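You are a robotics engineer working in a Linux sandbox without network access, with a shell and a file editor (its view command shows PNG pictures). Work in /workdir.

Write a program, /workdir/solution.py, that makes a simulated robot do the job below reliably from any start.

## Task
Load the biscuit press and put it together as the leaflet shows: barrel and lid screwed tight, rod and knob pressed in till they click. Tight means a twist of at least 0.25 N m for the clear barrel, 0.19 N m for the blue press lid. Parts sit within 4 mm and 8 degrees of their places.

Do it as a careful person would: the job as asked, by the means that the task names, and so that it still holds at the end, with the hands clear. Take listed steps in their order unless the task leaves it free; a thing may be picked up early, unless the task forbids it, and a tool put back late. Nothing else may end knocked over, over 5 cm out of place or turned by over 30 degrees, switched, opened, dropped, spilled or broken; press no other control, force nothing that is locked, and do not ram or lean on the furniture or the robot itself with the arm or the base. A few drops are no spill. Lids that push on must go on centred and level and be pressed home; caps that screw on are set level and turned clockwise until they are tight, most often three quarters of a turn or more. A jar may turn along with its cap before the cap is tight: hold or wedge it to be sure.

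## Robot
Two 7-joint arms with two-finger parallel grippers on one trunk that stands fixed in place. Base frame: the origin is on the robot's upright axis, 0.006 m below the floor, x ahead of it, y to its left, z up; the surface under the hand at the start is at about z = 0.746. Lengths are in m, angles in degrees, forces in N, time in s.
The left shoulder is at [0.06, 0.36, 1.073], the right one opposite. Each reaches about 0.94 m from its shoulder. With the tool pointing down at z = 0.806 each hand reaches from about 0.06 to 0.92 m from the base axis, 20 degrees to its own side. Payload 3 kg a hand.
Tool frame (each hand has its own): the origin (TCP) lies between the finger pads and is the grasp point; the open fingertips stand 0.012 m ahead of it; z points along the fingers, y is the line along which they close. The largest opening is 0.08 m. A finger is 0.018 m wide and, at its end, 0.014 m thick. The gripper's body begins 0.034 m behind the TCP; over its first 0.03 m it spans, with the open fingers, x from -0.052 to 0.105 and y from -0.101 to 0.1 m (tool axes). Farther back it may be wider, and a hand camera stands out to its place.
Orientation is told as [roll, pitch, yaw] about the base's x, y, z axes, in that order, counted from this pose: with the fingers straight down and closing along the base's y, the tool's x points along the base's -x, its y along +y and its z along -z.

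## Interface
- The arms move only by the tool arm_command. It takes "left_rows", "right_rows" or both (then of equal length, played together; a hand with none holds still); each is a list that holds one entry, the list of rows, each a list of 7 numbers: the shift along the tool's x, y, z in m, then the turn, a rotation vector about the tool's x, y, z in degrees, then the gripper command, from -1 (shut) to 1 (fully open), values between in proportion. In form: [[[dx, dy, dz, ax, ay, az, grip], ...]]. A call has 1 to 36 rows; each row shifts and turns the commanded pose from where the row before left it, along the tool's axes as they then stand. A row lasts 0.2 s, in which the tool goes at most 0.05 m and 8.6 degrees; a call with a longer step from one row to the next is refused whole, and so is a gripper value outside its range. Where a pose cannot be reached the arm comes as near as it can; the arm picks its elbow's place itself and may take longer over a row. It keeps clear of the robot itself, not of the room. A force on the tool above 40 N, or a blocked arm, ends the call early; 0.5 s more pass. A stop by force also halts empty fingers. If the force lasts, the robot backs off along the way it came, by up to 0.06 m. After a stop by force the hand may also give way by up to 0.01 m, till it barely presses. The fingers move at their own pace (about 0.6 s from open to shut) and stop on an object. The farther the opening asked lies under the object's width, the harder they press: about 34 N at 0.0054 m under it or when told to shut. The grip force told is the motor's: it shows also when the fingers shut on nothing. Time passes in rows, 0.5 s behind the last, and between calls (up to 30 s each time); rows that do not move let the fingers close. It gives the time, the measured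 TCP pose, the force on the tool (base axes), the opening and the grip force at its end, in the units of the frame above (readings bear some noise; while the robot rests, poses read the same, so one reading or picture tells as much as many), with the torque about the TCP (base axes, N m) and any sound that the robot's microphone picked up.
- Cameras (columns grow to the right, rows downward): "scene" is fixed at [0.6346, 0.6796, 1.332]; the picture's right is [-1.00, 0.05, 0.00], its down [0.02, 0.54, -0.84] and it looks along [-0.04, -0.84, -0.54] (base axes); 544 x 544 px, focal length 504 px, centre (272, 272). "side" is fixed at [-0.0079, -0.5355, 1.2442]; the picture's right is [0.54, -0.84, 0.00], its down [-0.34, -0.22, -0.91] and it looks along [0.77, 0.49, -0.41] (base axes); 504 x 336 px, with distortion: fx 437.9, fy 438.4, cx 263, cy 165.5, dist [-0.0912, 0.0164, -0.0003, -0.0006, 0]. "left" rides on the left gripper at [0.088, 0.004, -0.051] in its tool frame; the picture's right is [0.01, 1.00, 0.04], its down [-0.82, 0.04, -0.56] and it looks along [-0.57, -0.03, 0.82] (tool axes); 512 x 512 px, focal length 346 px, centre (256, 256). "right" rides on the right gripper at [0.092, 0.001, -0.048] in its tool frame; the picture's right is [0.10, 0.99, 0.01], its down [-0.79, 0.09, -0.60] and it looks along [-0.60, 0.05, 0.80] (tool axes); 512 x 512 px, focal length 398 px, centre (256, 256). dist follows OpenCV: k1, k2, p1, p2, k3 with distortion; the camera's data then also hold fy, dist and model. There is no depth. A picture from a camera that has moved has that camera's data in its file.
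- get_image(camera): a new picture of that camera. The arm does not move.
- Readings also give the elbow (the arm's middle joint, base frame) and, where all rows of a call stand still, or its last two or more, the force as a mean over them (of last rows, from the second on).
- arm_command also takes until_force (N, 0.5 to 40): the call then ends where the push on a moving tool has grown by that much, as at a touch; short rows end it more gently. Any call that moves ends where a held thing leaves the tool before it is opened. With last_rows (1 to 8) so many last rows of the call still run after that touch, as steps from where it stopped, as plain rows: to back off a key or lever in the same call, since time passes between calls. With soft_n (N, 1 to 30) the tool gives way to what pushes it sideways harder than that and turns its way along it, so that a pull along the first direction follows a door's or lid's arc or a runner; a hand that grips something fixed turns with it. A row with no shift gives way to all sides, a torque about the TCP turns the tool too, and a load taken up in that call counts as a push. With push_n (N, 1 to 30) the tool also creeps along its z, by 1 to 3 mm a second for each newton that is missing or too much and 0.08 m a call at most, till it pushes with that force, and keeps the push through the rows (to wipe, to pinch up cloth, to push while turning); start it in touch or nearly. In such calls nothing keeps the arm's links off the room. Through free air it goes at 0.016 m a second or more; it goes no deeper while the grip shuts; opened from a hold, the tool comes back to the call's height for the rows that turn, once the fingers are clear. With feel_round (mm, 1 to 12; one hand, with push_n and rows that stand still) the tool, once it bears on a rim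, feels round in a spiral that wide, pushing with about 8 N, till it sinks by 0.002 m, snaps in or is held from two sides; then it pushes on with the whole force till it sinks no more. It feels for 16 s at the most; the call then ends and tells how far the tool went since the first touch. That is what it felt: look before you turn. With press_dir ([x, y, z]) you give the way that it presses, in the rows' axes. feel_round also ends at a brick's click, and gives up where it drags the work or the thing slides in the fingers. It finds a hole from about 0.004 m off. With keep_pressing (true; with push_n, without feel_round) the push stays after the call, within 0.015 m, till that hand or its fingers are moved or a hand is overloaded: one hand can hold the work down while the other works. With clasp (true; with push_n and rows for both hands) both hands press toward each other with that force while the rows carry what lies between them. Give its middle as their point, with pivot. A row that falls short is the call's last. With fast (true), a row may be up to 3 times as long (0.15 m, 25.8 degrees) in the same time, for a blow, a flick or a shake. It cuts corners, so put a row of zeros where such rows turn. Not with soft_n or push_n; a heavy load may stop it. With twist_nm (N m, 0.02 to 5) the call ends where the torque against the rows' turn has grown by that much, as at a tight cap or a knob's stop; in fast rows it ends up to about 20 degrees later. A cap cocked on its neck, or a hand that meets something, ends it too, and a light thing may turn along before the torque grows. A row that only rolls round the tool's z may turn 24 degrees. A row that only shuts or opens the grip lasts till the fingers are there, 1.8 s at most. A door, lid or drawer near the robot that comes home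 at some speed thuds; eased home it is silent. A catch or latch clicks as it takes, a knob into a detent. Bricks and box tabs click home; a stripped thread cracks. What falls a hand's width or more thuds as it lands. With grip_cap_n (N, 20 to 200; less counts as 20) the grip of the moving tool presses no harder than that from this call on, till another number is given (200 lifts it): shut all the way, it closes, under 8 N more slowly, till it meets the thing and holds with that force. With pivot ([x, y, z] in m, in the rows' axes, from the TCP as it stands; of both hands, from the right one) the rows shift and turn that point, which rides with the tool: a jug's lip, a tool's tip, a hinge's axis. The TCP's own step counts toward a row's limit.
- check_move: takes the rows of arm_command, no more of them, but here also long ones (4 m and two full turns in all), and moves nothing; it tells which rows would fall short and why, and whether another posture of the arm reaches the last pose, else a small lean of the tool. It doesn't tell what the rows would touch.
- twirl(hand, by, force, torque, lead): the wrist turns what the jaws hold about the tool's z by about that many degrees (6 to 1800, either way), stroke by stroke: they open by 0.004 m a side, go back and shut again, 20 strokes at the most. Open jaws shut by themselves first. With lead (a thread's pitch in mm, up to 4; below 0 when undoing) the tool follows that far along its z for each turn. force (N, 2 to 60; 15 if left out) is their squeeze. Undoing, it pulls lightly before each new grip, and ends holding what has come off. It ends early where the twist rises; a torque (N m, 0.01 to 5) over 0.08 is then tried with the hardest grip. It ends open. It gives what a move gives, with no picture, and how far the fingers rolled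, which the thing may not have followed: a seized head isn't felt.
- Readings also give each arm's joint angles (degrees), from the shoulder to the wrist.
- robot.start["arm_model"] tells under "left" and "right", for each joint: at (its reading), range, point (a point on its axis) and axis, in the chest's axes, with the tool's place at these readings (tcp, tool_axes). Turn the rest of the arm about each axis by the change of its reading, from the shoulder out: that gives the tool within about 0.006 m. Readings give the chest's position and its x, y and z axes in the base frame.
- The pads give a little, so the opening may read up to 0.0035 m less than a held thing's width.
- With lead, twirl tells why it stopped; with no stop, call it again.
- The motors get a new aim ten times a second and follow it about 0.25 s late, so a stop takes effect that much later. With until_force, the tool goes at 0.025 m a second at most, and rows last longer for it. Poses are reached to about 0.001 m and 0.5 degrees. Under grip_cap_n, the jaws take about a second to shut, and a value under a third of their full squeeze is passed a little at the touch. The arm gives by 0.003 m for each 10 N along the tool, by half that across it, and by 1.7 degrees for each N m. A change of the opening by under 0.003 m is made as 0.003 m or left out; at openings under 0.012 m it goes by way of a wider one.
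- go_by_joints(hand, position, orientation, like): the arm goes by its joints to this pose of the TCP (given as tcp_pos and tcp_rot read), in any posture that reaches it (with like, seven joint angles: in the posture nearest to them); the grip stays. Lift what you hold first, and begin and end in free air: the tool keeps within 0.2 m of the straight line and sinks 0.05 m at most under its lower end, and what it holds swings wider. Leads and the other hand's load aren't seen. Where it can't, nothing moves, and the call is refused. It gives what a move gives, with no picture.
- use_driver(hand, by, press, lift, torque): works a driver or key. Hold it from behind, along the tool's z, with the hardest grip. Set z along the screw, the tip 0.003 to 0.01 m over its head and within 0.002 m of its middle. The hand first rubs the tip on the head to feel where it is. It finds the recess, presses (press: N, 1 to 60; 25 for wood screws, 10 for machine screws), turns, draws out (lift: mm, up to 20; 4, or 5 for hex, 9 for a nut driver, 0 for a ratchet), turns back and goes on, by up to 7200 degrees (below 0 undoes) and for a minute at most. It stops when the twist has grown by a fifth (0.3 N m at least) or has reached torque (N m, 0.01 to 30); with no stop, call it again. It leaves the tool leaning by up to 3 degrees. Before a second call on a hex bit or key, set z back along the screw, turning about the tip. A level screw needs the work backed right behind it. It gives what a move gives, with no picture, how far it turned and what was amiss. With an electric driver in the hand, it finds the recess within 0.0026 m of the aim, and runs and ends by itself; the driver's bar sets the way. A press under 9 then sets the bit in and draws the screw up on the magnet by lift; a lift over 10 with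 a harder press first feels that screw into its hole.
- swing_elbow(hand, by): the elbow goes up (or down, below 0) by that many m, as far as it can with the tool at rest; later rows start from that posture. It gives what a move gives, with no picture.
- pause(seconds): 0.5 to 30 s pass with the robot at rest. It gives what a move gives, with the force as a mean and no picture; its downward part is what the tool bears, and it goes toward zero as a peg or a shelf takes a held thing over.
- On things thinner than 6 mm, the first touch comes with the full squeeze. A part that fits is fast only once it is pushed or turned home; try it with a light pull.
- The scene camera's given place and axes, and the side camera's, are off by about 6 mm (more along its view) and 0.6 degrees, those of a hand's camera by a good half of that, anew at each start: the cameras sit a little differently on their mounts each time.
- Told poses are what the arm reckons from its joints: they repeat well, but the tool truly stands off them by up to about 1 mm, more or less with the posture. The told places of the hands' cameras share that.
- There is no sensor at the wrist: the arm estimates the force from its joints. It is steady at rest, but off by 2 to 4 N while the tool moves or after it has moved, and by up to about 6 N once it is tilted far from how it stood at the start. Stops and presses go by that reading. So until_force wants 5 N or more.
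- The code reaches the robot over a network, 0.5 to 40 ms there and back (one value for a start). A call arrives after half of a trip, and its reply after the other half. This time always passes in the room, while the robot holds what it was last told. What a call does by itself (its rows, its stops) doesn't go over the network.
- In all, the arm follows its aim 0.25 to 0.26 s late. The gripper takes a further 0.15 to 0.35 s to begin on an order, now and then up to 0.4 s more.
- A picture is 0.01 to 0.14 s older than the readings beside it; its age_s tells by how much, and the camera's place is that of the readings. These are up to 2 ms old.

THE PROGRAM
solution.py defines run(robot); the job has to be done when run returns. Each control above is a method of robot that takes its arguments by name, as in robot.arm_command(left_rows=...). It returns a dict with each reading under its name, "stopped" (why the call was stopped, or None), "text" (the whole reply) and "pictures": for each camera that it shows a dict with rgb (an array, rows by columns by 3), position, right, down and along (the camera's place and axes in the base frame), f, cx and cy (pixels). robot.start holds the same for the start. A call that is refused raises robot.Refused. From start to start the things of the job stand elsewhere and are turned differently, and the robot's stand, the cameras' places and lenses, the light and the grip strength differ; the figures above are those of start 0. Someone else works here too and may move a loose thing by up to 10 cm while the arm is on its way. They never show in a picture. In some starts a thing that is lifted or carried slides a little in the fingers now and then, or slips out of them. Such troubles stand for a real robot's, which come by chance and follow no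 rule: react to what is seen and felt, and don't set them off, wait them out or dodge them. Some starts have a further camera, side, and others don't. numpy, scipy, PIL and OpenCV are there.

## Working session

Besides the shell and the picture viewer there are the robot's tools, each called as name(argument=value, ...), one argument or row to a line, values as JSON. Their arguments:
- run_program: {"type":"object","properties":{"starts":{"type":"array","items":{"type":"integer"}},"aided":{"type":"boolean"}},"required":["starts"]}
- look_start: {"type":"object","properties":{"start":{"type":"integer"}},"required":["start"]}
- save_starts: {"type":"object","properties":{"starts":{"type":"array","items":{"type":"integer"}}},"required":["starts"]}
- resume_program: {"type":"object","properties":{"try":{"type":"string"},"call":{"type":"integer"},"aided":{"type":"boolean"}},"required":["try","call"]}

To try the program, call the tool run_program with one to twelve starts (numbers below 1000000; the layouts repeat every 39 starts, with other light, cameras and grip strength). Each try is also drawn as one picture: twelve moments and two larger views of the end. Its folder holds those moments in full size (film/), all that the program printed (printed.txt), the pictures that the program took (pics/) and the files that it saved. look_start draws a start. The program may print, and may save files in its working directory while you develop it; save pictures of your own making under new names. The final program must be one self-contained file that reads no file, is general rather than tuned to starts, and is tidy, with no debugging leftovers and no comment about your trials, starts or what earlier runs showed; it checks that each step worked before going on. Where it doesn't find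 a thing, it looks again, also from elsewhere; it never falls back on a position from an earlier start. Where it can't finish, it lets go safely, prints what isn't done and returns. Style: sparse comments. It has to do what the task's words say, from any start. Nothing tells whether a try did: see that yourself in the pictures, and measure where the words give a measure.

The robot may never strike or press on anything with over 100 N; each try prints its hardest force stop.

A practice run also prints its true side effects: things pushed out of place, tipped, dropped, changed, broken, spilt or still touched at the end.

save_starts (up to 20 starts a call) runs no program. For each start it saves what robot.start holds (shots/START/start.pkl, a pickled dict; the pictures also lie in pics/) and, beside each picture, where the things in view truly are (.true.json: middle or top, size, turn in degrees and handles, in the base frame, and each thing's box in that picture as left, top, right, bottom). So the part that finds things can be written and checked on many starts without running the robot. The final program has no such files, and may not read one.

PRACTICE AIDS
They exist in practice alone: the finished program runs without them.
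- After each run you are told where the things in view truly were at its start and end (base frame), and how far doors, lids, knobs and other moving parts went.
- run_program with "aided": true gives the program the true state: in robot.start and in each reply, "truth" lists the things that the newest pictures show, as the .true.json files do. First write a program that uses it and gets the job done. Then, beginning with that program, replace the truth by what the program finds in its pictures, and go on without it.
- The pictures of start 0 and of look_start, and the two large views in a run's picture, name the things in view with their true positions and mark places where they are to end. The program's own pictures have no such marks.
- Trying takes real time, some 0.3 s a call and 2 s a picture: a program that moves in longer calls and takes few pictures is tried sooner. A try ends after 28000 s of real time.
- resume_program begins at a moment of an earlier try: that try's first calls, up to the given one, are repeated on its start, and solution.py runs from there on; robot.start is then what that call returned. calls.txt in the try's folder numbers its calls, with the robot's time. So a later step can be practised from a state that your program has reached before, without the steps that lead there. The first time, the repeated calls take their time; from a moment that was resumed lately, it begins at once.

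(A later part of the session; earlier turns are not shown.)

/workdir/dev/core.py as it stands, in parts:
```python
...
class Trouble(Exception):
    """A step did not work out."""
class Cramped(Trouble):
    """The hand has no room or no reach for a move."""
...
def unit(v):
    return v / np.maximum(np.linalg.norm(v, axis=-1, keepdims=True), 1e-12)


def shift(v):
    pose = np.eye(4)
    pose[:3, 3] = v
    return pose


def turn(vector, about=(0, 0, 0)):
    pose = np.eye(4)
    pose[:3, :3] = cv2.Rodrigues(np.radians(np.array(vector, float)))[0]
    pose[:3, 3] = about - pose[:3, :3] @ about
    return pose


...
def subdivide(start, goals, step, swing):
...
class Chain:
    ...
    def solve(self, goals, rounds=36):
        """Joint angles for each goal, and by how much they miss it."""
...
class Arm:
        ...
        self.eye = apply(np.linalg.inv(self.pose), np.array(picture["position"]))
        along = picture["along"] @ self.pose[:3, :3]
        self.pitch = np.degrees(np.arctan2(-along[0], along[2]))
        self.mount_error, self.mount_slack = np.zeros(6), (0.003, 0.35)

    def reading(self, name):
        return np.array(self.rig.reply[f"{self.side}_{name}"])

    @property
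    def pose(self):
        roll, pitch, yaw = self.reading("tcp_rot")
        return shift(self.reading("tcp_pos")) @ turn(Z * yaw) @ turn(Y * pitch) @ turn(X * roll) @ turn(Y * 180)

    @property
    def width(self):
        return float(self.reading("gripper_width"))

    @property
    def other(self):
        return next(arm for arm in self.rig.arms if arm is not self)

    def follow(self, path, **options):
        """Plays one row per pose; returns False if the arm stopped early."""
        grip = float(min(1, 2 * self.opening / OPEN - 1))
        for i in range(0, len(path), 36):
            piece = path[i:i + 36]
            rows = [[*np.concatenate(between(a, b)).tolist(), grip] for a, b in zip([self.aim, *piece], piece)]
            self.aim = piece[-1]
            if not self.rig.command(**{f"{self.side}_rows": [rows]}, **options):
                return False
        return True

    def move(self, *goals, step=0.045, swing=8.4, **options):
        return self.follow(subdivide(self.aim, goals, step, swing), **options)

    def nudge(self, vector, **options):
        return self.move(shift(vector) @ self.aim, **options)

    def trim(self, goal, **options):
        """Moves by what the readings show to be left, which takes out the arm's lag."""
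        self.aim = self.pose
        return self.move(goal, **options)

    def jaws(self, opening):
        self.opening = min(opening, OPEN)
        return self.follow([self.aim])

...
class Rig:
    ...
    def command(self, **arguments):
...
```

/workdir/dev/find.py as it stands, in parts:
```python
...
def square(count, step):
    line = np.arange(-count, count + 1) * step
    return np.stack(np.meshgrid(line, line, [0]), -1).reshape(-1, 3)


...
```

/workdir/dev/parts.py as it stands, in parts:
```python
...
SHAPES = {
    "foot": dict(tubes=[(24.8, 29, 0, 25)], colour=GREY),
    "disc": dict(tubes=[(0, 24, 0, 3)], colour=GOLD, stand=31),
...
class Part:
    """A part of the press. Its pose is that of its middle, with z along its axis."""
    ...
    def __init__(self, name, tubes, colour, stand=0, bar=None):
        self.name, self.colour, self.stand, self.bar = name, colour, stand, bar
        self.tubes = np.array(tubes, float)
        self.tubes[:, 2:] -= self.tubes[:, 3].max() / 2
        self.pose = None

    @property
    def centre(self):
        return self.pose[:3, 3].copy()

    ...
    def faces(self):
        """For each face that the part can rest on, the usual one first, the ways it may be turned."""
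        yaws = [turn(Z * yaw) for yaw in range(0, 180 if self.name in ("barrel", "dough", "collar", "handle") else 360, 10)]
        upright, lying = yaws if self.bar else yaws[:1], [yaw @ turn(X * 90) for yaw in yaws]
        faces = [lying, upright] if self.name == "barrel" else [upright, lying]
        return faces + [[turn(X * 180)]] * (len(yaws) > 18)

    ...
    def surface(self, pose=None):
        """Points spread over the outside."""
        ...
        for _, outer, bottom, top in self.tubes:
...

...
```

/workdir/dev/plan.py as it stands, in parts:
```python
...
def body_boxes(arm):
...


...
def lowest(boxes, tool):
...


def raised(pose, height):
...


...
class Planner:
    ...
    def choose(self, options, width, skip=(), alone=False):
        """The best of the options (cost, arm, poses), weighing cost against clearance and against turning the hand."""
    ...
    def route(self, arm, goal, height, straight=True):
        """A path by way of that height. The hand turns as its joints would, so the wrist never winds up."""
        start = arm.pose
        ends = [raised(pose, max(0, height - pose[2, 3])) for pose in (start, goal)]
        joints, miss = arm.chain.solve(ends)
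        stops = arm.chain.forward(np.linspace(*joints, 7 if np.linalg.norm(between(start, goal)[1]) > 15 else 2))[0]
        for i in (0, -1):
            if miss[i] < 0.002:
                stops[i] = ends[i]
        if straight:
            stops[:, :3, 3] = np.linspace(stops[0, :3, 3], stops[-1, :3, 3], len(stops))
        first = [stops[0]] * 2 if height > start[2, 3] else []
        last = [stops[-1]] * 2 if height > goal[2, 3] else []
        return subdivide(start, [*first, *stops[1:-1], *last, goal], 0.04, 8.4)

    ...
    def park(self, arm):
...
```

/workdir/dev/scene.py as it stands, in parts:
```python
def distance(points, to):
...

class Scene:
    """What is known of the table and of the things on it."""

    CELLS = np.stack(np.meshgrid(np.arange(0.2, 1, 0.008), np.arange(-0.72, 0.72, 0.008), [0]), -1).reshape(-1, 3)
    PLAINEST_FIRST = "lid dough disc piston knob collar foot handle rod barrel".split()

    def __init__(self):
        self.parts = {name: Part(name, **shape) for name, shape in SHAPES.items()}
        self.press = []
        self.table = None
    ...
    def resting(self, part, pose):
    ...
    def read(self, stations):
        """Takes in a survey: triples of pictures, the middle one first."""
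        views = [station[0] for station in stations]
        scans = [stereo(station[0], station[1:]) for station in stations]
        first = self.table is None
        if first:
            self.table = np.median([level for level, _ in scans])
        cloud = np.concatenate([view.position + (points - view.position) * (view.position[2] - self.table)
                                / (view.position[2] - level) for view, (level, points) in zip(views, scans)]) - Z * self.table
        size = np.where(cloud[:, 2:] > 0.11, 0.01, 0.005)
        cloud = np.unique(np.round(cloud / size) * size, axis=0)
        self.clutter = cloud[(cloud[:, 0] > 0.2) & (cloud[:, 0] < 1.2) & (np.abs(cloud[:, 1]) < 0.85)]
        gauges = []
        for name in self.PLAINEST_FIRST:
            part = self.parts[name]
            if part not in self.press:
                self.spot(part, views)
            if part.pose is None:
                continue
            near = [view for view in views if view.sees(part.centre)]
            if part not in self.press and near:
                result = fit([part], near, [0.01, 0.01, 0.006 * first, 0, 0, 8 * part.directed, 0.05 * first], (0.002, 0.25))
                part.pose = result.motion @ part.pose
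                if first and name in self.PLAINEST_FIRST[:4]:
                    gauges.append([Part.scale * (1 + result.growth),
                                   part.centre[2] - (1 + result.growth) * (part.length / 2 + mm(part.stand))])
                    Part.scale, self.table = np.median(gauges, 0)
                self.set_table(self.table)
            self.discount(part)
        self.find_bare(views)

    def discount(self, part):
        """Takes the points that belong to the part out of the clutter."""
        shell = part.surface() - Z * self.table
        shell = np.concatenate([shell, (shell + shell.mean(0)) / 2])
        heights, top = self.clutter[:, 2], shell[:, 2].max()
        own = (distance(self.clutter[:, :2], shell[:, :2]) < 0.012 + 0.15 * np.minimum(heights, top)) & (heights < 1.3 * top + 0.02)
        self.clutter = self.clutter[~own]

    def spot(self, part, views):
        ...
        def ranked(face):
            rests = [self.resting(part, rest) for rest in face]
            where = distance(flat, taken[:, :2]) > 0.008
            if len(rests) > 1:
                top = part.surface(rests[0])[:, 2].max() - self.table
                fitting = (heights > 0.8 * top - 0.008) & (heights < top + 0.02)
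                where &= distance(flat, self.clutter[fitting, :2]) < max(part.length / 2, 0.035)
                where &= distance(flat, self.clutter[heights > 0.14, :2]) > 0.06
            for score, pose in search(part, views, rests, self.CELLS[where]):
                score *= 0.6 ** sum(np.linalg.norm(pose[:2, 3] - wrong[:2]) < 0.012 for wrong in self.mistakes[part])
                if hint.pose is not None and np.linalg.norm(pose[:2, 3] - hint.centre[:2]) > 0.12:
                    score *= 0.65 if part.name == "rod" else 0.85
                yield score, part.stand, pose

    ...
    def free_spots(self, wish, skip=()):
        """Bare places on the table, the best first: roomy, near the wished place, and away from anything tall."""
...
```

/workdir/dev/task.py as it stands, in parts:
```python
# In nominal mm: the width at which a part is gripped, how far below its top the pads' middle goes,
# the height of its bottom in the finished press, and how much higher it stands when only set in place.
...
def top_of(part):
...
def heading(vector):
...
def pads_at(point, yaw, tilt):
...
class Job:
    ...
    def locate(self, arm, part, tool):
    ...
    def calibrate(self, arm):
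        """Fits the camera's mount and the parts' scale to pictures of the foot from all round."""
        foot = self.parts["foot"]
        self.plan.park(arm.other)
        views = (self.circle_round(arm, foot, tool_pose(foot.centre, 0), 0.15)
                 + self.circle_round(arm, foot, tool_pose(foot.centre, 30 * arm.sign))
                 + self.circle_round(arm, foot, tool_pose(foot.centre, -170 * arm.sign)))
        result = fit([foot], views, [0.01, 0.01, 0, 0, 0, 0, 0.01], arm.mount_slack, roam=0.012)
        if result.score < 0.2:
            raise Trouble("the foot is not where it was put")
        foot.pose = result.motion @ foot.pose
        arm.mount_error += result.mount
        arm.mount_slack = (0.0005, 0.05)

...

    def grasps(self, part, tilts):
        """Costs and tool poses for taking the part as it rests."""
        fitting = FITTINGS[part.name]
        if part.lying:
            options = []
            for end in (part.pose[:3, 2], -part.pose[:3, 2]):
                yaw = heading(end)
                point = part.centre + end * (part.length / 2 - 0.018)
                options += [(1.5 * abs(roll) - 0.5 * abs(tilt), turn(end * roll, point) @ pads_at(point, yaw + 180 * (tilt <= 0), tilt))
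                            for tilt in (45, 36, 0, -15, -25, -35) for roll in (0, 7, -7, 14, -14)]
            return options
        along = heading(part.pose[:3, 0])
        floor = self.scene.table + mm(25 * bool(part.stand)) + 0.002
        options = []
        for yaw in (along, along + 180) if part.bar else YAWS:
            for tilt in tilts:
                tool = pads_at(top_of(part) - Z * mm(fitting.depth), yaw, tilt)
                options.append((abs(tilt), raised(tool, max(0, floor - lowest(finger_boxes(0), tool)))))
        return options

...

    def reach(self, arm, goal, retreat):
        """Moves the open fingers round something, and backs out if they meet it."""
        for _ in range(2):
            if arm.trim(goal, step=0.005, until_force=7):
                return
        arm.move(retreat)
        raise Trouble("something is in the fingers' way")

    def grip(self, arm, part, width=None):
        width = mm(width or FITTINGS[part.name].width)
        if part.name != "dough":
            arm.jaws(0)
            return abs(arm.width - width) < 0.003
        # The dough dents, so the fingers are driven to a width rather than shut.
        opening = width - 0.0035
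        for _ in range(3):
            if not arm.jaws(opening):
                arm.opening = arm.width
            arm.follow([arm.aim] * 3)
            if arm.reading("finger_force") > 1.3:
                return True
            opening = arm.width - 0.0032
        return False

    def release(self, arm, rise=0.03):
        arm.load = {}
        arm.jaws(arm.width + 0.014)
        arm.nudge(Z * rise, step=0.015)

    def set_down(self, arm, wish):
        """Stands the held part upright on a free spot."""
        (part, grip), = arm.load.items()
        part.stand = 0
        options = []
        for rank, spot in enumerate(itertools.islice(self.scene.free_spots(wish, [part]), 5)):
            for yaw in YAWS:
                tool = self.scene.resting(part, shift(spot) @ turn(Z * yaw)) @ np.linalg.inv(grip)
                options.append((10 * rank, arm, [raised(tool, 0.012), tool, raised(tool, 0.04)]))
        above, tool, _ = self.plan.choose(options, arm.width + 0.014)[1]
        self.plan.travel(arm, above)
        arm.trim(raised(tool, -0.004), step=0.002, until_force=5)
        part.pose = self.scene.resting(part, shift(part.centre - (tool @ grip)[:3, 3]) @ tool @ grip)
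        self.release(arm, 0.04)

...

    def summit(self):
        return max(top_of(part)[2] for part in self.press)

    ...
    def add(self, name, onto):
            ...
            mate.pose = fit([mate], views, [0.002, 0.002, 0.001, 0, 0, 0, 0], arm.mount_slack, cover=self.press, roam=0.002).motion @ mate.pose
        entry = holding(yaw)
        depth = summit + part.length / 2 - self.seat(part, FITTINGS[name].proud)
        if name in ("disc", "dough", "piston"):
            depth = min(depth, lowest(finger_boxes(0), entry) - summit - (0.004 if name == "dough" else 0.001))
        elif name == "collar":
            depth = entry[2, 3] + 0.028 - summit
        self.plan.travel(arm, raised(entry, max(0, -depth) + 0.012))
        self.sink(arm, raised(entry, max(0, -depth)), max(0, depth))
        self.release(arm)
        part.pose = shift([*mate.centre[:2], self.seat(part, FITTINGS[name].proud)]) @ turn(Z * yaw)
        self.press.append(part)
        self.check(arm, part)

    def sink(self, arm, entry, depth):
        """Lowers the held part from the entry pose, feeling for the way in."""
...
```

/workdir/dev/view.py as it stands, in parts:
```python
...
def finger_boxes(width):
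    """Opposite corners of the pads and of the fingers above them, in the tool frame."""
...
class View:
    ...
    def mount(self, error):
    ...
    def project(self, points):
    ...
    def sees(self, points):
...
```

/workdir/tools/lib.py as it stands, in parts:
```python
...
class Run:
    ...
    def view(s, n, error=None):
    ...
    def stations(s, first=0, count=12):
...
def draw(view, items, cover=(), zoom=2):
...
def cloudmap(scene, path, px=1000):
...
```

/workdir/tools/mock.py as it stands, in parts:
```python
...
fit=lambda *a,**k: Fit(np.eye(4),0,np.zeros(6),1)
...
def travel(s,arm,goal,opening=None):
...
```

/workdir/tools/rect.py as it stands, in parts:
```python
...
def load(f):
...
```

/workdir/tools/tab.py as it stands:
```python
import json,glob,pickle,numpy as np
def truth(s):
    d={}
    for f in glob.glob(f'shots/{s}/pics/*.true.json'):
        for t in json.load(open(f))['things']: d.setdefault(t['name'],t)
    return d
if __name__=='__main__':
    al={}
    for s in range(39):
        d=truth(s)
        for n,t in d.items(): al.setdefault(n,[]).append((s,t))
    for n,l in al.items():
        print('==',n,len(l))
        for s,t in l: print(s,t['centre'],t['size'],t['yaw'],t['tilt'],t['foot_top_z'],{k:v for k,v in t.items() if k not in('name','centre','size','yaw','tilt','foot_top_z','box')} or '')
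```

```bash
cd /workdir && python3 - <<'EOF'
import re
p='dev/scene.py'; s=open(p).read()
old=s[s.index("        cloud = np.concatenate([view.position + (points"):s.index("        gauges = []")]
new='''        clouds = [view.position + (points - view.position) * (view.position[2] - self.table) / (view.position[2] - level)
                  - Z * self.table for view, (level, points) in zip(views, scans)]
        self.clutter = confirmed(clouds)
'''
s=s.replace(old,new)
s=s.replace('''class Scene:
''','''def confirmed(clouds):
    """The points, thinned out, that show in two scans or belong to a wide surface."""
    cloud = np.concatenate(clouds)
    cloud = cloud[(cloud[:, 0] > 0.2) & (cloud[:, 0] < 1.2) & (np.abs(cloud[:, 1]) < 0.85) & (cloud[:, 2] > 0.0075)]
    size = np.where(cloud[:, 2:] > 0.11, 0.01, 0.005)
    coarse, cloud = (np.unique(np.round(cloud / step) * step, axis=0) for step in (0.01, size))
    witnesses = sum(distance(cloud, own) < 0.005 + 0.03 * cloud[:, 2] for own in clouds)
    wide = cKDTree(coarse[coarse[:, 2] > 0.04]).query_ball_point(cloud, 0.04, return_length=True) > 40
    return cloud[(witnesses > 1) | wide & (cloud[:, 2] > 0.11)]


def without_specks(cloud):
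    cells = tuple(np.round(cloud[:, :2] / 0.005 + [0, 175]).astype(int).T)
    ground = np.zeros((250, 350), bool)
    ground[cells] = True
    ground = ndimage.binary_opening(ndimage.binary_closing(ground, np.ones((2, 2))), np.ones((4, 4)))
    return cloud[ndimage.binary_dilation(ground)[cells] | (cloud[:, 2] > 0.11)]


class Scene:
''')
s=s.replace('''            self.discount(part)
        self.find_bare''','''            self.discount(part)
        self.clutter = without_specks(self.clutter)
        self.find_bare''')
s=s.replace('''& (heights < 1.3 * top + 0.02)
''','''& (heights < 1.3 * top + 0.02)
        own &= heights > 0.032 * bool(part.stand)
''')
s=s.replace('''                if hint.pose is not None and np.linalg.norm(pose[:2, 3] - hint.centre[:2]) > 0.12:
                    score *= 0.65 if part.name == "rod" else 0.85
''','''                if hint.pose is not None:
                    apart = np.linalg.norm(pose[:2, 3] - hint.centre[:2])
                    score *= 0.85 ** (apart > 0.12) if hint is part else 0.5 ** (abs(apart - mm(73)) > 0.02)
''')
open(p,'w').write(s)
EOF
cat > /tmp/a.py <<'EOF'
exec(open('/workdir/tools/lib.py').read())
for s in (121,124):
    res=iter(pickle.load(open(f'/tmp/scan{s}.pkl','rb'))); stereo=lambda *a:next(res)
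    r=Run(f'028_start{s}'); Part.scale=1; sc=Scene(); t=time.time(); sc.read(r.stations()); print(time.time()-t)
    cloudmap(sc,f'/tmp/c{s}.png')
a=[np.array(Image.open(f'/tmp/c{s}.png'))[100:700,150:1250] for s in (121,124)]
Image.fromarray(np.vstack(a)).resize((825,900)).save('/tmp/c.png')
EOF
python3 /tmp/a.py & OMP_NUM_THREADS=1 python3 /tmp/se.py 129 130 131 132 133 134 | cut -c1-330; wait; python3 -c "
import numpy as np,cv2
a=[cv2.imread(f'/tmp/map{s}.png') for s in range(129,135)]
cv2.imwrite('/tmp/m.png',np.vstack([np.hstack(a[:3]),np.hstack(a[3:])]))"
```

```text
10.238673448562622
21.643105506896973
== 129 table err 2.4 k err -0.2% A [496.   0.   0.] 12359
   foot 0.61/0.36 2s e2; disc 0.73/0.60 1s e2; barrel 0.39/0.38 5s e2; dough 0.66/0.27 1s e1; piston 0.67/0.25 1s e1; rod 0.29/0.15 1s e2; lid 0.62/0.23 0s e2; collar 0.64/0.30 0s e1; handle 0.55/0.31 4s e2; knob 0.67/0.24 0s e1
== 130 table err -1.1 k err -0.8% A [496.   0.   0.] 8711
   foot 0.74/0.51 2s e1; disc 0.76/0.37 1s e1; barrel 0.52/0.33 6s e1; dough 0.71/0.31 1s e1; piston 0.63/0.29 1s e1; rod 0.28/0.16 1s e3; lid 0.74/0.27 0s e2; collar 0.67/0.24 0s e1; handle 0.52/0.32 5s e1; knob 0.67/0.24 0s e1
== 131 table err -1.6 k err -0.8% A [472.  -8.   0.] 7803
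   foot 0.74/0.42 1s e2; disc 0.73/0.30 0s e0; barrel 0.40/0.30 6s e2; dough 0.58/0.28 0s e3; piston 0.68/0.26 1s e1; rod 0.26/0.15 1s e3; lid 0.75/0.25 0s e2; collar 0.61/0.23 0s e1; handle 0.60/0.29 5s e2; knob 0.66/0.25 0s e2
== 132 table err 0.5 k err -0.9% A [464.  32.   0.] 10185
   foot 0.75/0.31 2s e2; disc 0.77/0.33 0s e2; barrel 0.37/0.28 6s e3; dough 0.70/0.23 0s e2; piston 0.63/0.29 1s e2; rod 0.33/0.15 1s e3; lid 0.72/0.30 0s e2; collar 0.62/0.24 0s e1; handle 0.54/0.30 8s e5; knob 0.70/0.24 0s e2
== 133 table err -0.2 k err -0.4% A [464. -24.   0.] 6167
   foot 0.73/0.42 2s e2; disc 0.75/0.44 1s e2; barrel 0.44/0.29 3s e1; dough 0.66/0.25 1s e1; piston 0.65/0.26 1s e1; rod 0.28/0.13 1s e2; lid 0.73/0.27 0s e0; collar 0.64/0.20 0s e1; handle 0.48/0.29 2s e1; knob 0.63/0.24 0s e1
== 134 table err -0.3 k err -0.0% A [456.  32.   0.] 7638
   foot 0.65/0.40 2s e4; disc 0.64/0.30 0s e3; barrel 0.36/0.27 3s e4; dough 0.68/0.21 0s e5; piston 0.58/0.26 1s e2; rod 0.24/0.18 1s e3; lid 0.70/0.25 0s e4; collar 0.57/0.21 0s e2; handle 0.53/0.28 4s e5; knob 0.57/0.24 0s e2
```

View /tmp/c.png

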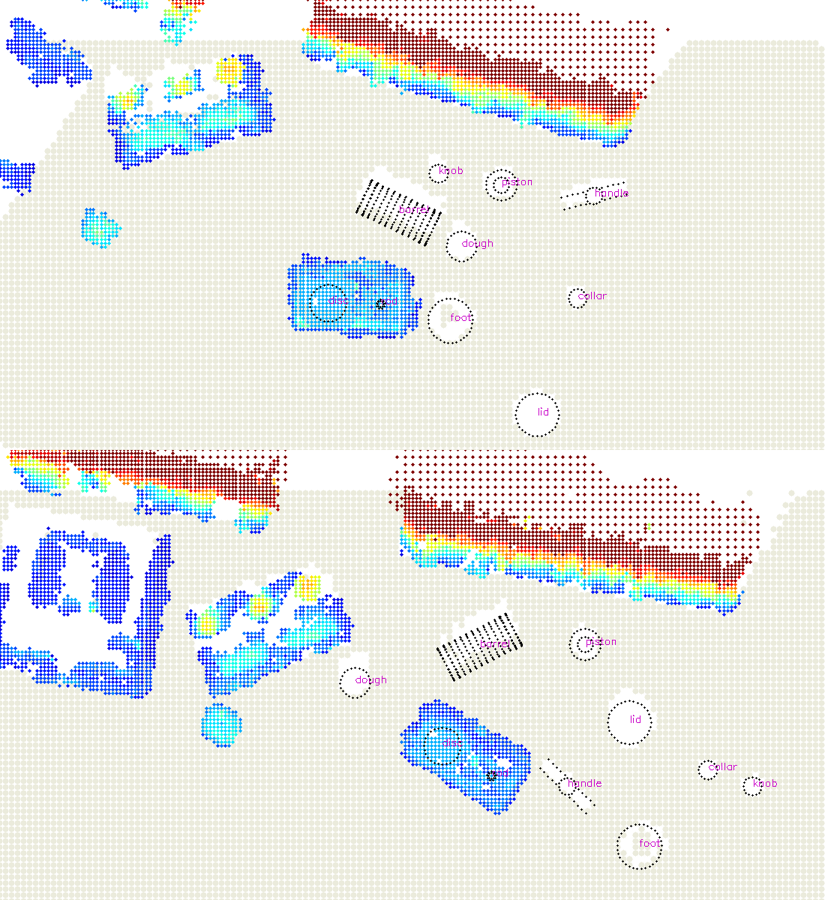

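View /tmp/m.png

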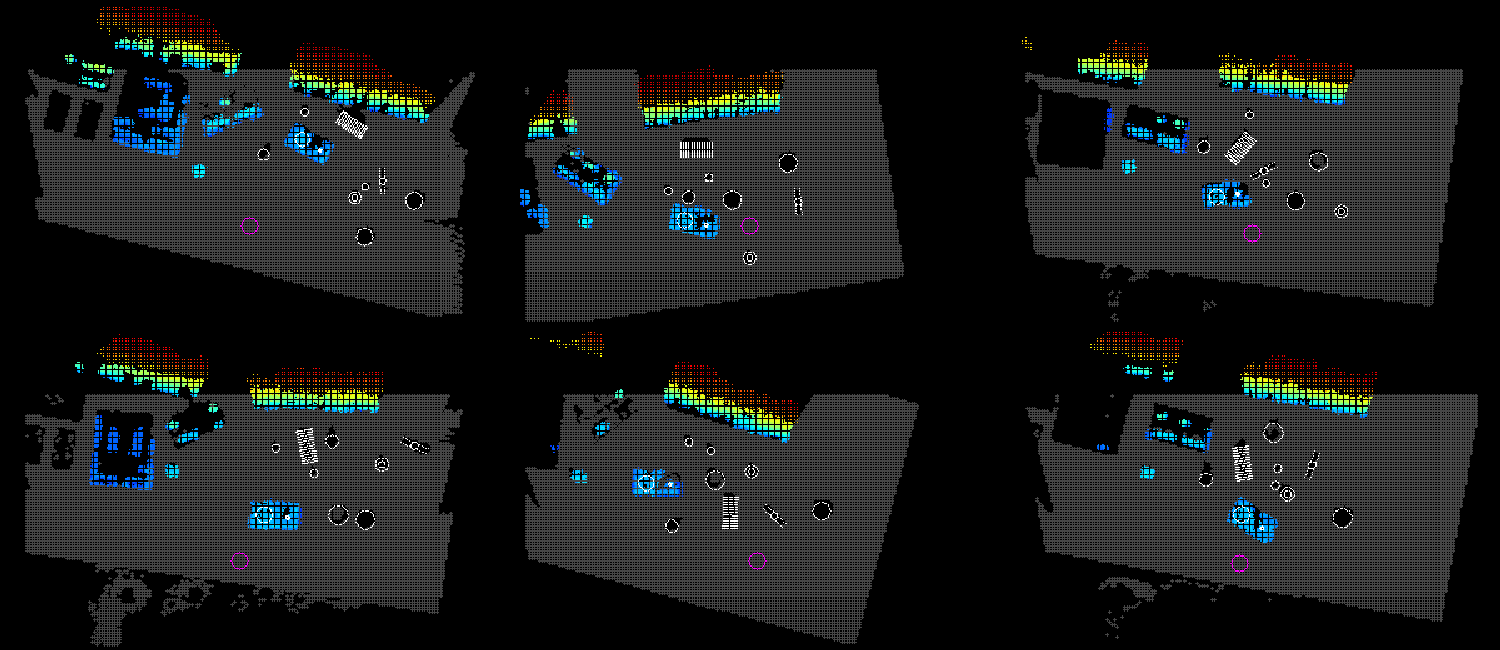

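```bash
cd /workdir && python3 - <<'EOF'
p='dev/scene.py'; s=open(p).read()
s=s.replace('''    wide = cKDTree(coarse[coarse[:, 2] > 0.04]).query_ball_point(cloud, 0.04, return_length=True) > 40
    return cloud[(witnesses > 1) | wide & (cloud[:, 2] > 0.11)]
''','''    return cloud[(witnesses > 1) | (cKDTree(coarse).query_ball_point(cloud, 0.025, return_length=True) > 18)]
''')
open(p,'w').write(s)
EOF
cat > /tmp/g.py <<'EOF'
exec(open('/workdir/tools/lib.py').read())
r=Run('028_start133'); Part.scale=1.008
P={n:Part(n,**s) for n,s in SHAPES.items()}
ims=[]
for f in r.fits:
    if f['who']=='read': continue
    if f['views'][-1] in (82,121,140,144,157,176,223,250) and not (f['who']=='locate_press' and f['views'][-1] in(140,176)):
        v=r.view(f['views'][-1]); v.mount(v.error+f['result'][2])
        for n,p in f['cover'].items(): P[n].pose=p
        items=[(P[n],f['result'][0]@p,(0,255,0)) for n,p in f['group'].items()]
        im=draw(v,items,[P[n] for n in f['cover']],1)
        u,w=v.project(items[-1][1][:3,3]).astype(int); u=np.clip(u,170,342); w=np.clip(w,170,342)
        ims.append(im[w-170:w+170,u-170:u+170])
Image.fromarray(np.vstack([np.hstack(ims[:4]),np.hstack(ims[4:8])])).save('/tmp/m.png')
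EOF
python3 /tmp/g.py
```

```text
(no output)
```

View /tmp/m.png

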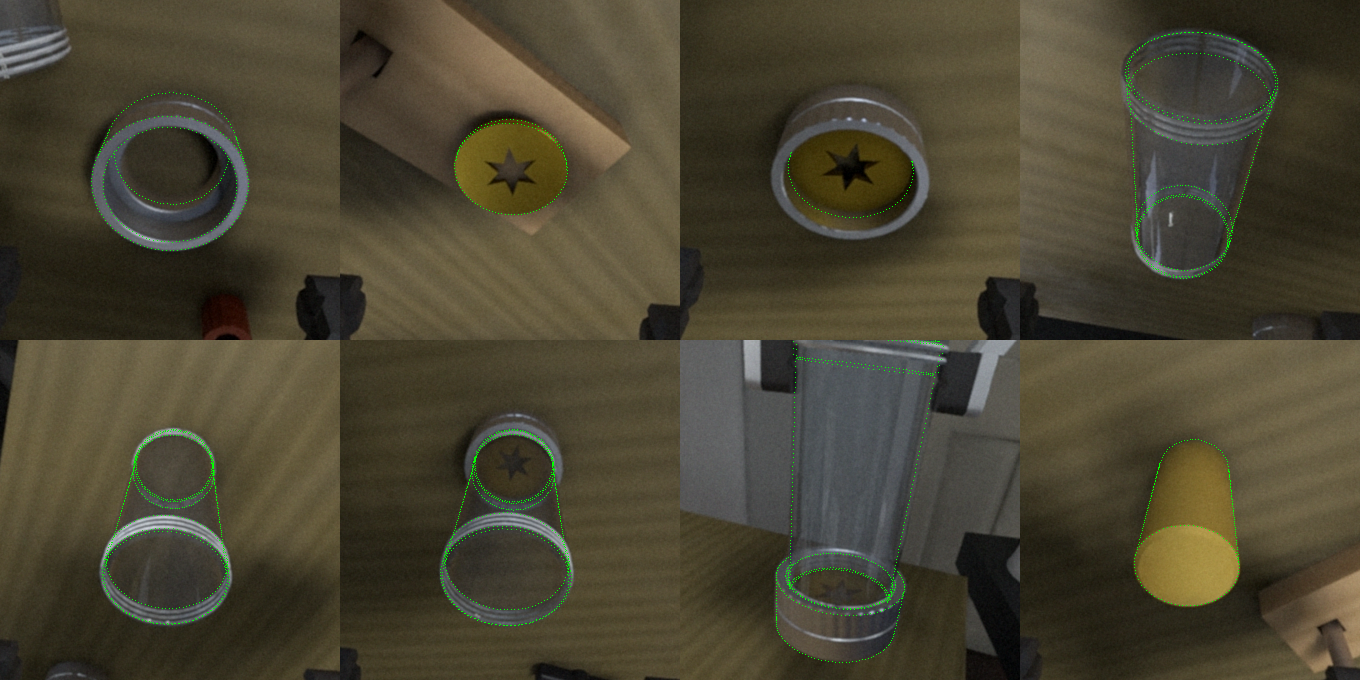

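```bash
cd /workdir && cat > /tmp/g.py <<'EOF'
exec(open('/workdir/tools/lib.py').read())
ims=[]
def crop(r,n,c,h):
    v=r.view(n); u,w=v.project(np.array(c)).astype(int); u=np.clip(u,h,512-h); w=np.clip(w,h,512-h)
    im=v.image[w-h:w+h,u-h:u+h]; im=np.clip(im*200/np.percentile(im,99.5),0,255).astype(np.uint8)
    ims.append(cv2.resize(im,(400,400),interpolation=cv2.INTER_CUBIC))
r=Run('028_start133')
crop(r,144,[.62,.065,.763],150); crop(r,142,[.62,.065,.763],150); crop(r,157,[.439,.189,.80],130)
for s in (121,124,133):
    r=Run(f'028_start{s}'); c=np.array(r.log[35]['T']['barrel']['centre'])
    best=min((e for e in r.log[:36] if r.view(e['n']).sees(c+square(1,.05)).all()),key=lambda e:np.linalg.norm(r.view(e['n']).position-c)); crop(r,best['n'],c,62)
Image.fromarray(np.vstack([np.hstack(ims[:3]),np.hstack(ims[3:])])).save('/tmp/m.png')
EOF
python3 /tmp/g.py
```

```text
(no output)
```

View /tmp/m.png

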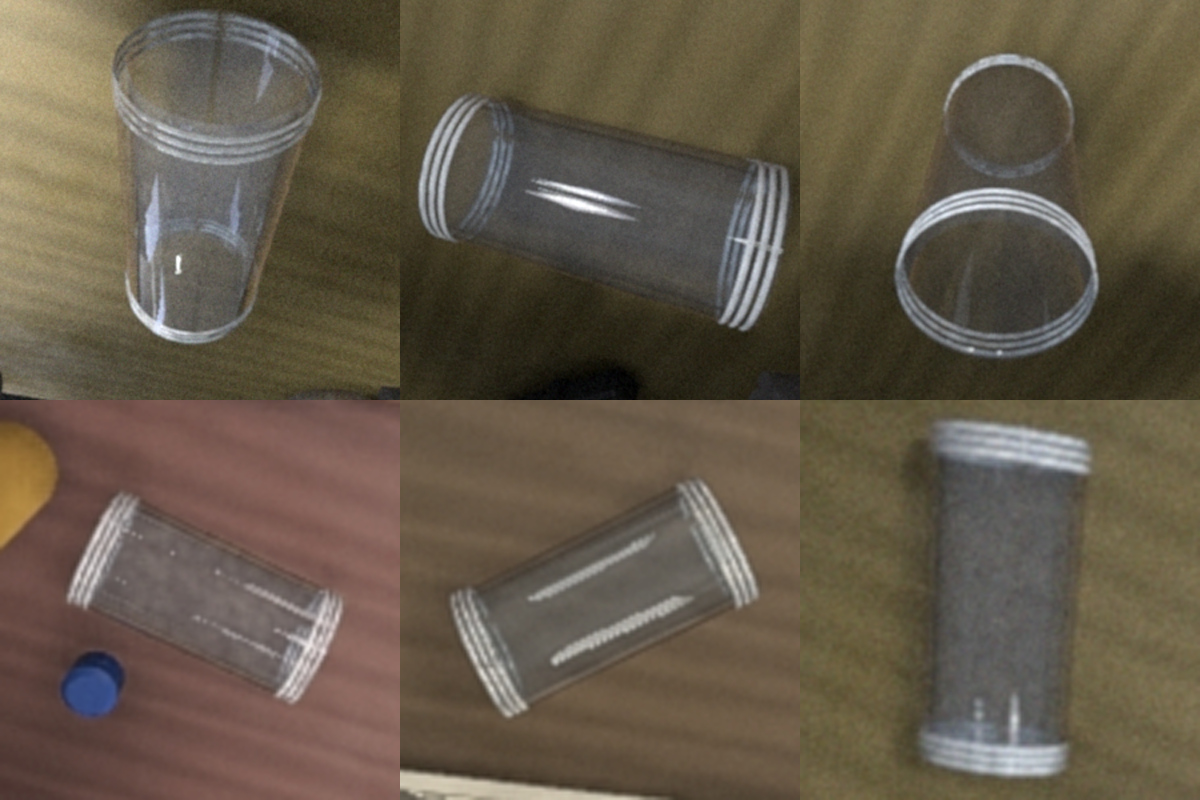

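```bash
cd /workdir && cat tools/mock.py tools/mockall.sh; head -3 runs/030_start133/calls.txt; tail -2 runs/030_start133/calls.txt | cut -c1-200; ls runs/030_start133/pics | head -5;  ls runs/028_start133/pics | tail -4
```

```text
"""Kinematic dry run of the planner on the true layouts."""
import pickle,sys,time,traceback; sys.path.insert(0,'tools')
from tab import truth
for f in 'core parts view find scene plan task main'.split(): exec(compile(open(f'dev/{f}.py').read(),f'dev/{f}.py','exec'))
cv2.setNumThreads(1)
class Mock:
    def __init__(s,st):
        s.start=st; s.r={k:v for k,v in st.items() if k not in('pictures',)}; s.r['stopped']=None; s.t=0; s.calls=0; s.pics=0; s.w={}
        s.p={h:tool_pose(st[h+'_tcp_pos']) for h in('left','right')}
    def get_image(s,camera): s.pics+=1; return s.start
    def arm_command(s,**a):
        h='left' if 'left_rows' in a else 'right'; s.calls+=1; s.t+=.5
        assert 1<=len(a[h+'_rows'][0])<=36
        for r in a[h+'_rows'][0]:
            assert np.linalg.norm(r[:3])<=.05 and np.linalg.norm(r[3:6])<=(24 if np.abs(r[:5]).max()<1e-6 else 8.6),r
            s.p[h]=s.p[h]@shift(r[:3])@turn(r[3:6]); s.t+=.2
        s.r=dict(s.r); s.r[h+'_tcp_pos']=s.p[h][:3,3]; s.r[h+'_tcp_rot']=Rotation.from_matrix((s.p[h]@turn(Y*180))[:3,:3]).as_euler('xyz',degrees=True)
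        s.r[h+'_gripper_width']=max((r[6]+1)*.04,s.w.get(h,0)); s.r[h+'_finger_force']=5; s.r['heard']='snap'
        if (r[6]+1)*.04>s.w.get(h,0)+.002: s.w[h]=0
        return s.r
def short(n): return 'dough' if 'dough' in n else n.split()[-1]
def read(S,stations):
    S.table=zt; Part.scale=k; pts=[np.zeros((0,3))]
    for n,t in TT.items():
        if short(n) in SHAPES and 'biscuit' not in n:
            S.parts[short(n)].pose=shift(t['centre'])@turn(Z*t['yaw'])@(turn(Y*90) if short(n)=='barrel' else np.eye(4)); continue
        a,b,c=t['size']; g=np.stack(np.meshgrid(np.arange(-a/2,a/2+.004,.007),np.arange(-b/2,b/2+.004,.007),[0.]),-1).reshape(-1,3); P=shift([*t['centre'][:2],0])@turn(Z*t['yaw'])
        g[:,2]=t['foot_top_z'][1]-zt
        if 'leaflet' in n: g[:,2]=np.minimum(c,(g[:,1]*np.sign(P[0,1])+b/2)*1.96)
        if max(a,b)<.6: pts.append(apply(P,g))
    S.clutter=np.concatenate(pts); S.bare=(S.CELLS[:,0]>.33)&(abs(S.CELLS[:,1])<.6)
Scene.read=read
fit=lambda *a,**k: Fit(np.eye(4),0,np.zeros(6),1)
Job.touch_table=lambda s,spot:None
_g=Job.grip
def grip(s,arm,part,width=None): M.w[arm.side]=mm(width or FITTINGS[part.name].width); return _g(s,arm,part,width)
Job.grip=grip
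def screw(s,arm,part,middle,span,turned=0,holder=None):
    r=s.plan.room(arm,[turn(Z*a,part.centre)@middle for a in np.linspace(-span/2,span/2,9)],OPEN,s.press)[0]; out.append(f'screw{r.min()*1000:.0f}'); arm.move(turn(Z*-span/2,part.centre)@middle); grip(s,arm,part); return .006*(turned==0)
Job.screw=screw
_p=Job.pick
def pick(s,part,*a):
    arm=_p(s,part,*a); t=np.degrees(np.arcsin(-arm.pose[2,0]*-1)); r=s.plan.room(arm,raised(arm.pose,-.03),arm.width+.008,[part])[0][0]
    out.append(f"{part.name[:3]}{arm.side[0].upper()}{'' if abs(t)<1 else round(t)}"+(f'({r*1000:.0f})' if r<.004 else '')); return arm
Job.pick=pick
_t=Planner.travel
def travel(s,arm,goal,opening=None):
    try: _t(s,arm,goal,opening)
    except Cramped:
        e=lambda p:np.round([*p[:3,3]*1000,*Rotation.from_matrix((p@turn(Y*180))[:3,:3]).as_euler('xyz',degrees=True)]).astype(int)
        print('   ',st,arm.side,e(arm.pose),e(goal),''.join('!' if r<-.5 else 'x' if r<=0 else '.' for r in s.room(arm,[arm.pose,*s.route(arm,goal,max(arm.pose[2,3],goal[2,3])+.15)],max(arm.width,arm.opening),stretch=.008)[0])); raise
Planner.travel=travel
for st in map(int,sys.argv[1:]):
    TT=truth(st); zt=TT['press foot']['foot_top_z'][0] if 'press foot' in TT else TT['blue press lid']['foot_top_z'][0]; k=TT['clear barrel']['size'][2]/.1
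    M=Mock(pickle.load(open(f'shots/{st}/start.pkl','rb'))); job=Job(M); out=[]; t0=time.time()
    for name,step in job.steps():
        try: step()
        except Trouble as e: out.append(f'FAIL[{name}: {e} @{[f.name for f in traceback.extract_tb(e.__traceback__)][-4:-1]}]'); break
    print(st,*out,f'| {M.t:.0f}s {M.calls}c {M.pics}p cpu{time.time()-t0:.0f}',flush=True)
export OMP_NUM_THREADS=1; python3 -W ignore tools/mock.py $(seq 0 2 38) > /tmp/a.txt 2>&1 & python3 -W ignore tools/mock.py $(seq 1 2 38) > /tmp/b.txt 2>&1; wait; cat /tmp/a.txt /tmp/b.txt | sort -n > /tmp/mock.txt; grep -E 'FAIL|^ |screw-|Error' /tmp/mock.txt | cut -c1-230
1 3.0 s arm_command
2 5.5 s arm_command
3 5.5 s get_image
273 445.0 s arm_command
274 447.2 s arm_command
284_left.json
284_left.png
289_left.json
289_left.pngls: cannot access 'runs/030_start133/pics': No such file or directory
```

```bash
cd /workdir && python3 - <<'EOF'
def sub(p, old, new, cnt=1):
    s=open(p).read(); assert old in s, (p, old[:60]); open(p,'w').write(s.replace(old,new,cnt))
def between(p, a, b, new):
    s=open(p).read(); i=s.index(a); j=s.index(b,i) if b else len(s); open(p,'w').write(s[:i]+new+s[j:])
open('tools/ed.py','w').write('''
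def sub(p, old, new, cnt=1):
    p='/workdir/dev/'+p+'.py'; s=open(p).read(); assert old in s, (p, old[:60]); open(p,'w').write(s.replace(old,new,cnt))
def span(p, a, b, new):
    p='/workdir/dev/'+p+'.py'; s=open(p).read(); i=s.index(a); j=s.index(b,i) if b else len(s); open(p,'w').write(s[:i]+new+s[j:])
''')
exec(open('tools/ed.py').read())
sub('parts','"foot": dict(tubes=[(24.8, 29, 0, 25)], colour=GREY)','"foot": dict(tubes=[(24.8, 29, 12.5, 25), (20, 29, 0, 12.5)], colour=GREY)')
sub('parts','''        self.pose = None

    @property
    def centre''','''        self.reversible = name in ("disc", "barrel", "dough", "collar", "handle")
        self.pose = None

    @property
    def centre''')
sub('parts','''180 if self.name in ("barrel", "dough", "collar", "handle") else 360''','180 if self.reversible else 360')
sub('parts','[[turn(X * 180)]] * (len(yaws) > 18)','[[turn(X * 180)]] * (not self.reversible)')

span('task','# In nominal mm','YAWS =','''# In nominal mm: the width at which a part is gripped, how far below its top the pads' middle goes when it stands
# and when it lies, the height of its bottom in the finished press, and how much higher it stands when only set in place.
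Fitting = collections.namedtuple("Fitting", "width depth depth_lying seat proud")
FITTINGS = {
    "foot": Fitting(57.5, 10, 9, 0, 0),
    "disc": Fitting(47, 2, 1.5, 12.5, 0),
    "barrel": Fitting(47, 13, 18, 15.5, 6),
    "dough": Fitting(39, 14, 32, 15.5, 0),
    "piston": Fitting(20, 1.5, 3, 95.5, 0),
    "rod": Fitting(8, 15, 42, 107.5, 1.3),
    "lid": Fitting(57, 8, 9, 105.5, 6.5),
    "collar": Fitting(23, 0.5, 5, 131.5, 0),
    "handle": Fitting(22, 5, 5, 171.5, 0),
    "knob": Fitting(23, 7, 5, 189.5, 1),
}
TILTS = 0, 10, -10, 20, -20, 30, -28, 40
''')
span('task','    def grasps(','    def reach(','''    def grasps(self, part, tilts, skews):
        """Costs and tool poses for taking the part as it rests. Fingers that come askew turn the part as they shut."""
        fitting = FITTINGS[part.name]
        if part.lying:
            ends = [part.pose[:3, 2], -part.pose[:3, 2]][:1 + part.reversible]
            for end, tilt, roll, skew in itertools.product(ends, (45, 0, -15, -25, -30, -36), (0, 8, -8, 15, -15, 22, -22), skews):
                point = part.centre + end * (part.length / 2 - mm(fitting.depth_lying))
                tool = turn(end * roll, point) @ pads_at(point, heading(end) + skew + 180 * (tilt <= 0), tilt)
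                yield 1.5 * abs(roll) + 2 * abs(skew) - 0.5 * abs(tilt), tool
        else:
            along = heading(part.pose[:3, 0])
            yaws = [(skew, along + skew + half) for skew in (*skews, 11, -11) for half in (0, 180)]
            for (skew, yaw), tilt in itertools.product(yaws if part.bar else [(0, yaw) for yaw in YAWS], tilts):
                yield abs(tilt - tilts[0]) + 2 * abs(skew), pads_at(top_of(part) - Z * mm(fitting.depth), yaw, tilt)

    def choose_grasp(self, part, tilts, skews, arms):
        floor = self.scene.table + mm(25.5 * bool(part.stand)) + 0.0015
        for margin in (0.016 + 0.0005 * max(skews), 0.007):
            opening = min(OPEN, mm(FITTINGS[part.name].width) + margin)
            options = []
            for cost, tool in self.grasps(part, tilts, skews):
                tips = lowest(finger_boxes(opening), tool)
                poses = [raised(tool, max(0, floor - tips)), raised(tool, top_of(part)[2] + 0.012 - tips)]
                options += [(cost + 2000 * max(0, floor - tips), arm, poses) for arm in arms]
            with contextlib.suppress(Cramped):
                return opening, *self.plan.choose(options, opening, [part])
        raise Cramped(f"there is no room to take the {part.name}")

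    def pick(self, part, tilts, skews=(0,)):
        _, arm, (tool, _) = self.choose_grasp(part, tilts, skews, self.arms)
        self.plan.park(arm.other)
        self.locate(arm, part, tool)
        opening, arm, (tool, above) = self.choose_grasp(part, tilts, skews, [arm])
        self.plan.travel(arm, above, opening)
        self.reach(arm, tool, above)
        if not self.grip(arm, part):
            arm.jaws(opening)
            arm.move(above)
            raise Trouble(f"the fingers missed the {part.name}")
        if part.reversible and (tool[:3, 3] - part.centre) @ part.pose[:3, 2] < 0:
            part.pose = part.pose @ turn(X * 180)
        # The pads centre the part and line it up.
        grip = np.linalg.solve(arm.pose, part.pose)
        axis = grip[:3, 2]
        grip = turn(np.degrees(np.cross(axis, unit(axis * [1, 0, 1])))) @ grip
        arm.load = {part: shift(-Y * grip[1, 3]) @ grip}
        self.in_hand(arm)
        if not arm.nudge(Z * 0.02, step=0.007):
            raise Trouble(f"the {part.name} did not come up")
        self.in_hand(arm)
        return arm

    def in_hand(self, arm):
        (part, grip), = arm.load.items()
        part.pose = arm.pose @ grip
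        return fit([part], [arm.view()], [0.004, 0.0003, 0.004, 0, 4, 0, 0], axes=arm.pose[:3, :3], roam=0.008)

''')
span('task','        # The dough dents','    def release','''        # The dough dents, so the fingers are driven to a width rather than shut.
        arm.jaws(width + 0.003)
        for squeeze in (0.0035, 0.0067, 0.01):
            arm.jaws(width - squeeze)
            for _ in range(2):
                arm.follow([arm.aim] * 5)
            if arm.reading("finger_force") > 1.5:
                return True
        return False

''')
sub('task','return abs(arm.width - width) < 0.003','return abs(arm.width - width) < 0.0045')
span('task','    def set_down(','    def summit(','''    def set_down(self, arm, wish=None):
        """Puts the held part on a free spot: upright, or on its side if it is held by its lower end."""
        (part, grip), = arm.load.items()
        part.stand = 0
        rest = np.linalg.inv(grip)
        if rest[2, 2] > 0.2:
            rest = turn(unit(np.cross(Z, rest[:3, 2])) * 90) @ rest
        options = []
        for rank, spot in enumerate(itertools.islice(self.scene.free_spots(wish or (0.52, 0.22 * arm.sign), [part]), 5)):
            for yaw in YAWS:
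                tool = self.scene.resting(part, shift(spot) @ turn(Z * yaw) @ rest @ grip) @ np.linalg.inv(grip)
                tool = raised(tool, max(0, self.scene.table + 0.005 - lowest(body_boxes(arm), tool)))
                options.append((10 * rank, arm, [raised(tool, 0.012), tool, raised(tool, 0.04)]))
        above, tool, _ = self.plan.choose(options, arm.width + 0.014)[1]
        self.plan.travel(arm, above)
        self.in_hand(arm)
        arm.trim(raised(tool, -0.003), step=0.002, until_force=5)
        part.pose = self.scene.resting(part, shift(part.centre - (tool @ grip)[:3, 3]) @ tool @ grip)
        self.release(arm, 0.04)

    def take(self, part):
        """Picks a part up the way its fitting needs, by way of a free spot if it lies wrong or is hard to get at."""
        for _ in range(5):
            if part.pose is None:
                raise Trouble(f"the {part.name} is not to be seen")
            inverted = part.pose[2, 2] < -0.7 and not part.reversible
            if part.name == "rod" or not part.lying and not inverted:
                with contextlib.suppress(Cramped):
                    return self.pick(part, {"barrel": (0,), "lid": (LID_TILT,)}.get(part.name, TILTS))
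            try:
                arm = self.pick(part, (47, 42) if inverted else TILTS)
            except Cramped:
                arm = self.pick(part, (*TILTS, 47), (0, 20, -20, 35, -35))
            self.set_down(arm)
        raise Trouble(f"the {part.name} cannot be taken")

''')
sub('task','''        self.sink(arm, raised(entry, max(0, -depth))''','''        self.in_hand(arm)
        self.sink(arm, raised(entry, max(0, -depth))''')
sub('task','''        arm.mount_error += result.mount
''','''        Part.scale *= 1 + result.growth / 2
        arm.mount_error += result.mount
''')
span('core','    def follow(','    def move(','''    @property
    def gripping(self):
        return self.width > 0.002 and self.reading("finger_force") > 0.5

    def follow(self, path, **options):
        """Plays one row per pose; returns False if the arm stopped early."""
        grip = float(min(1, 2 * self.opening / OPEN - 1))
        while path:
            piece, path = path[:36], path[36:]
            rows = [[*np.concatenate(between(a, b)).tolist(), grip] for a, b in zip([self.aim, *piece], piece)]
            self.aim = piece[-1]
            if self.rig.command(**{f"{self.side}_rows": [rows]}, **options):
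                continue
            if not self.load or "left the tool" not in str(self.rig.reply["stopped"]):
                return False
            if not self.gripping:
                raise Trouble(f"the {list(self.load)[-1].name} slipped out of the fingers")
            left = [np.linalg.norm(np.hstack(between(self.aim, pose)) * np.repeat([300, 1], 3)) for pose in piece]
            path = subdivide(self.aim, piece[np.argmin(left):], 0.045, 8.5) + path
        return True

''')
sub('plan','subdivide(start, [*first, *stops[1:-1], *last, goal], 0.04, 8.4)','subdivide(start, [*first, *stops[1:-1], *last, goal], 0.02 if arm.load else 0.04, 8.4)')
EOF
sed -i 's/^Job.touch_table=.*/&\nJob.in_hand=lambda s,a:None/' tools/mock.py; time bash tools/mockall.sh
```

```text
11 fooL disL barL45 barL screw25 screw-2 douL pisL rodL lidL43(2) screw4 colL hanL knoL-20 | 496s 279c 114p cpu13
    17 right [ 872  -79  772    0   40 -120] [447  18 765   0  40 113] ...!!!!!!!.......................................
17 fooR40(-1000) FAIL[stand the foot: there is no free way for the hand @['stand_foot', 'set_down', 'travel']] | 55s 43c 38p cpu2
26 fooL disR barL-25 barL screw25 screw8 douL pisR rodR lidR43(1) screw-1000 colR hanR knoL | 504s 280c 114p cpu12
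real	3m52.799s
user	7m19.700s
sys	0m3.448s
```

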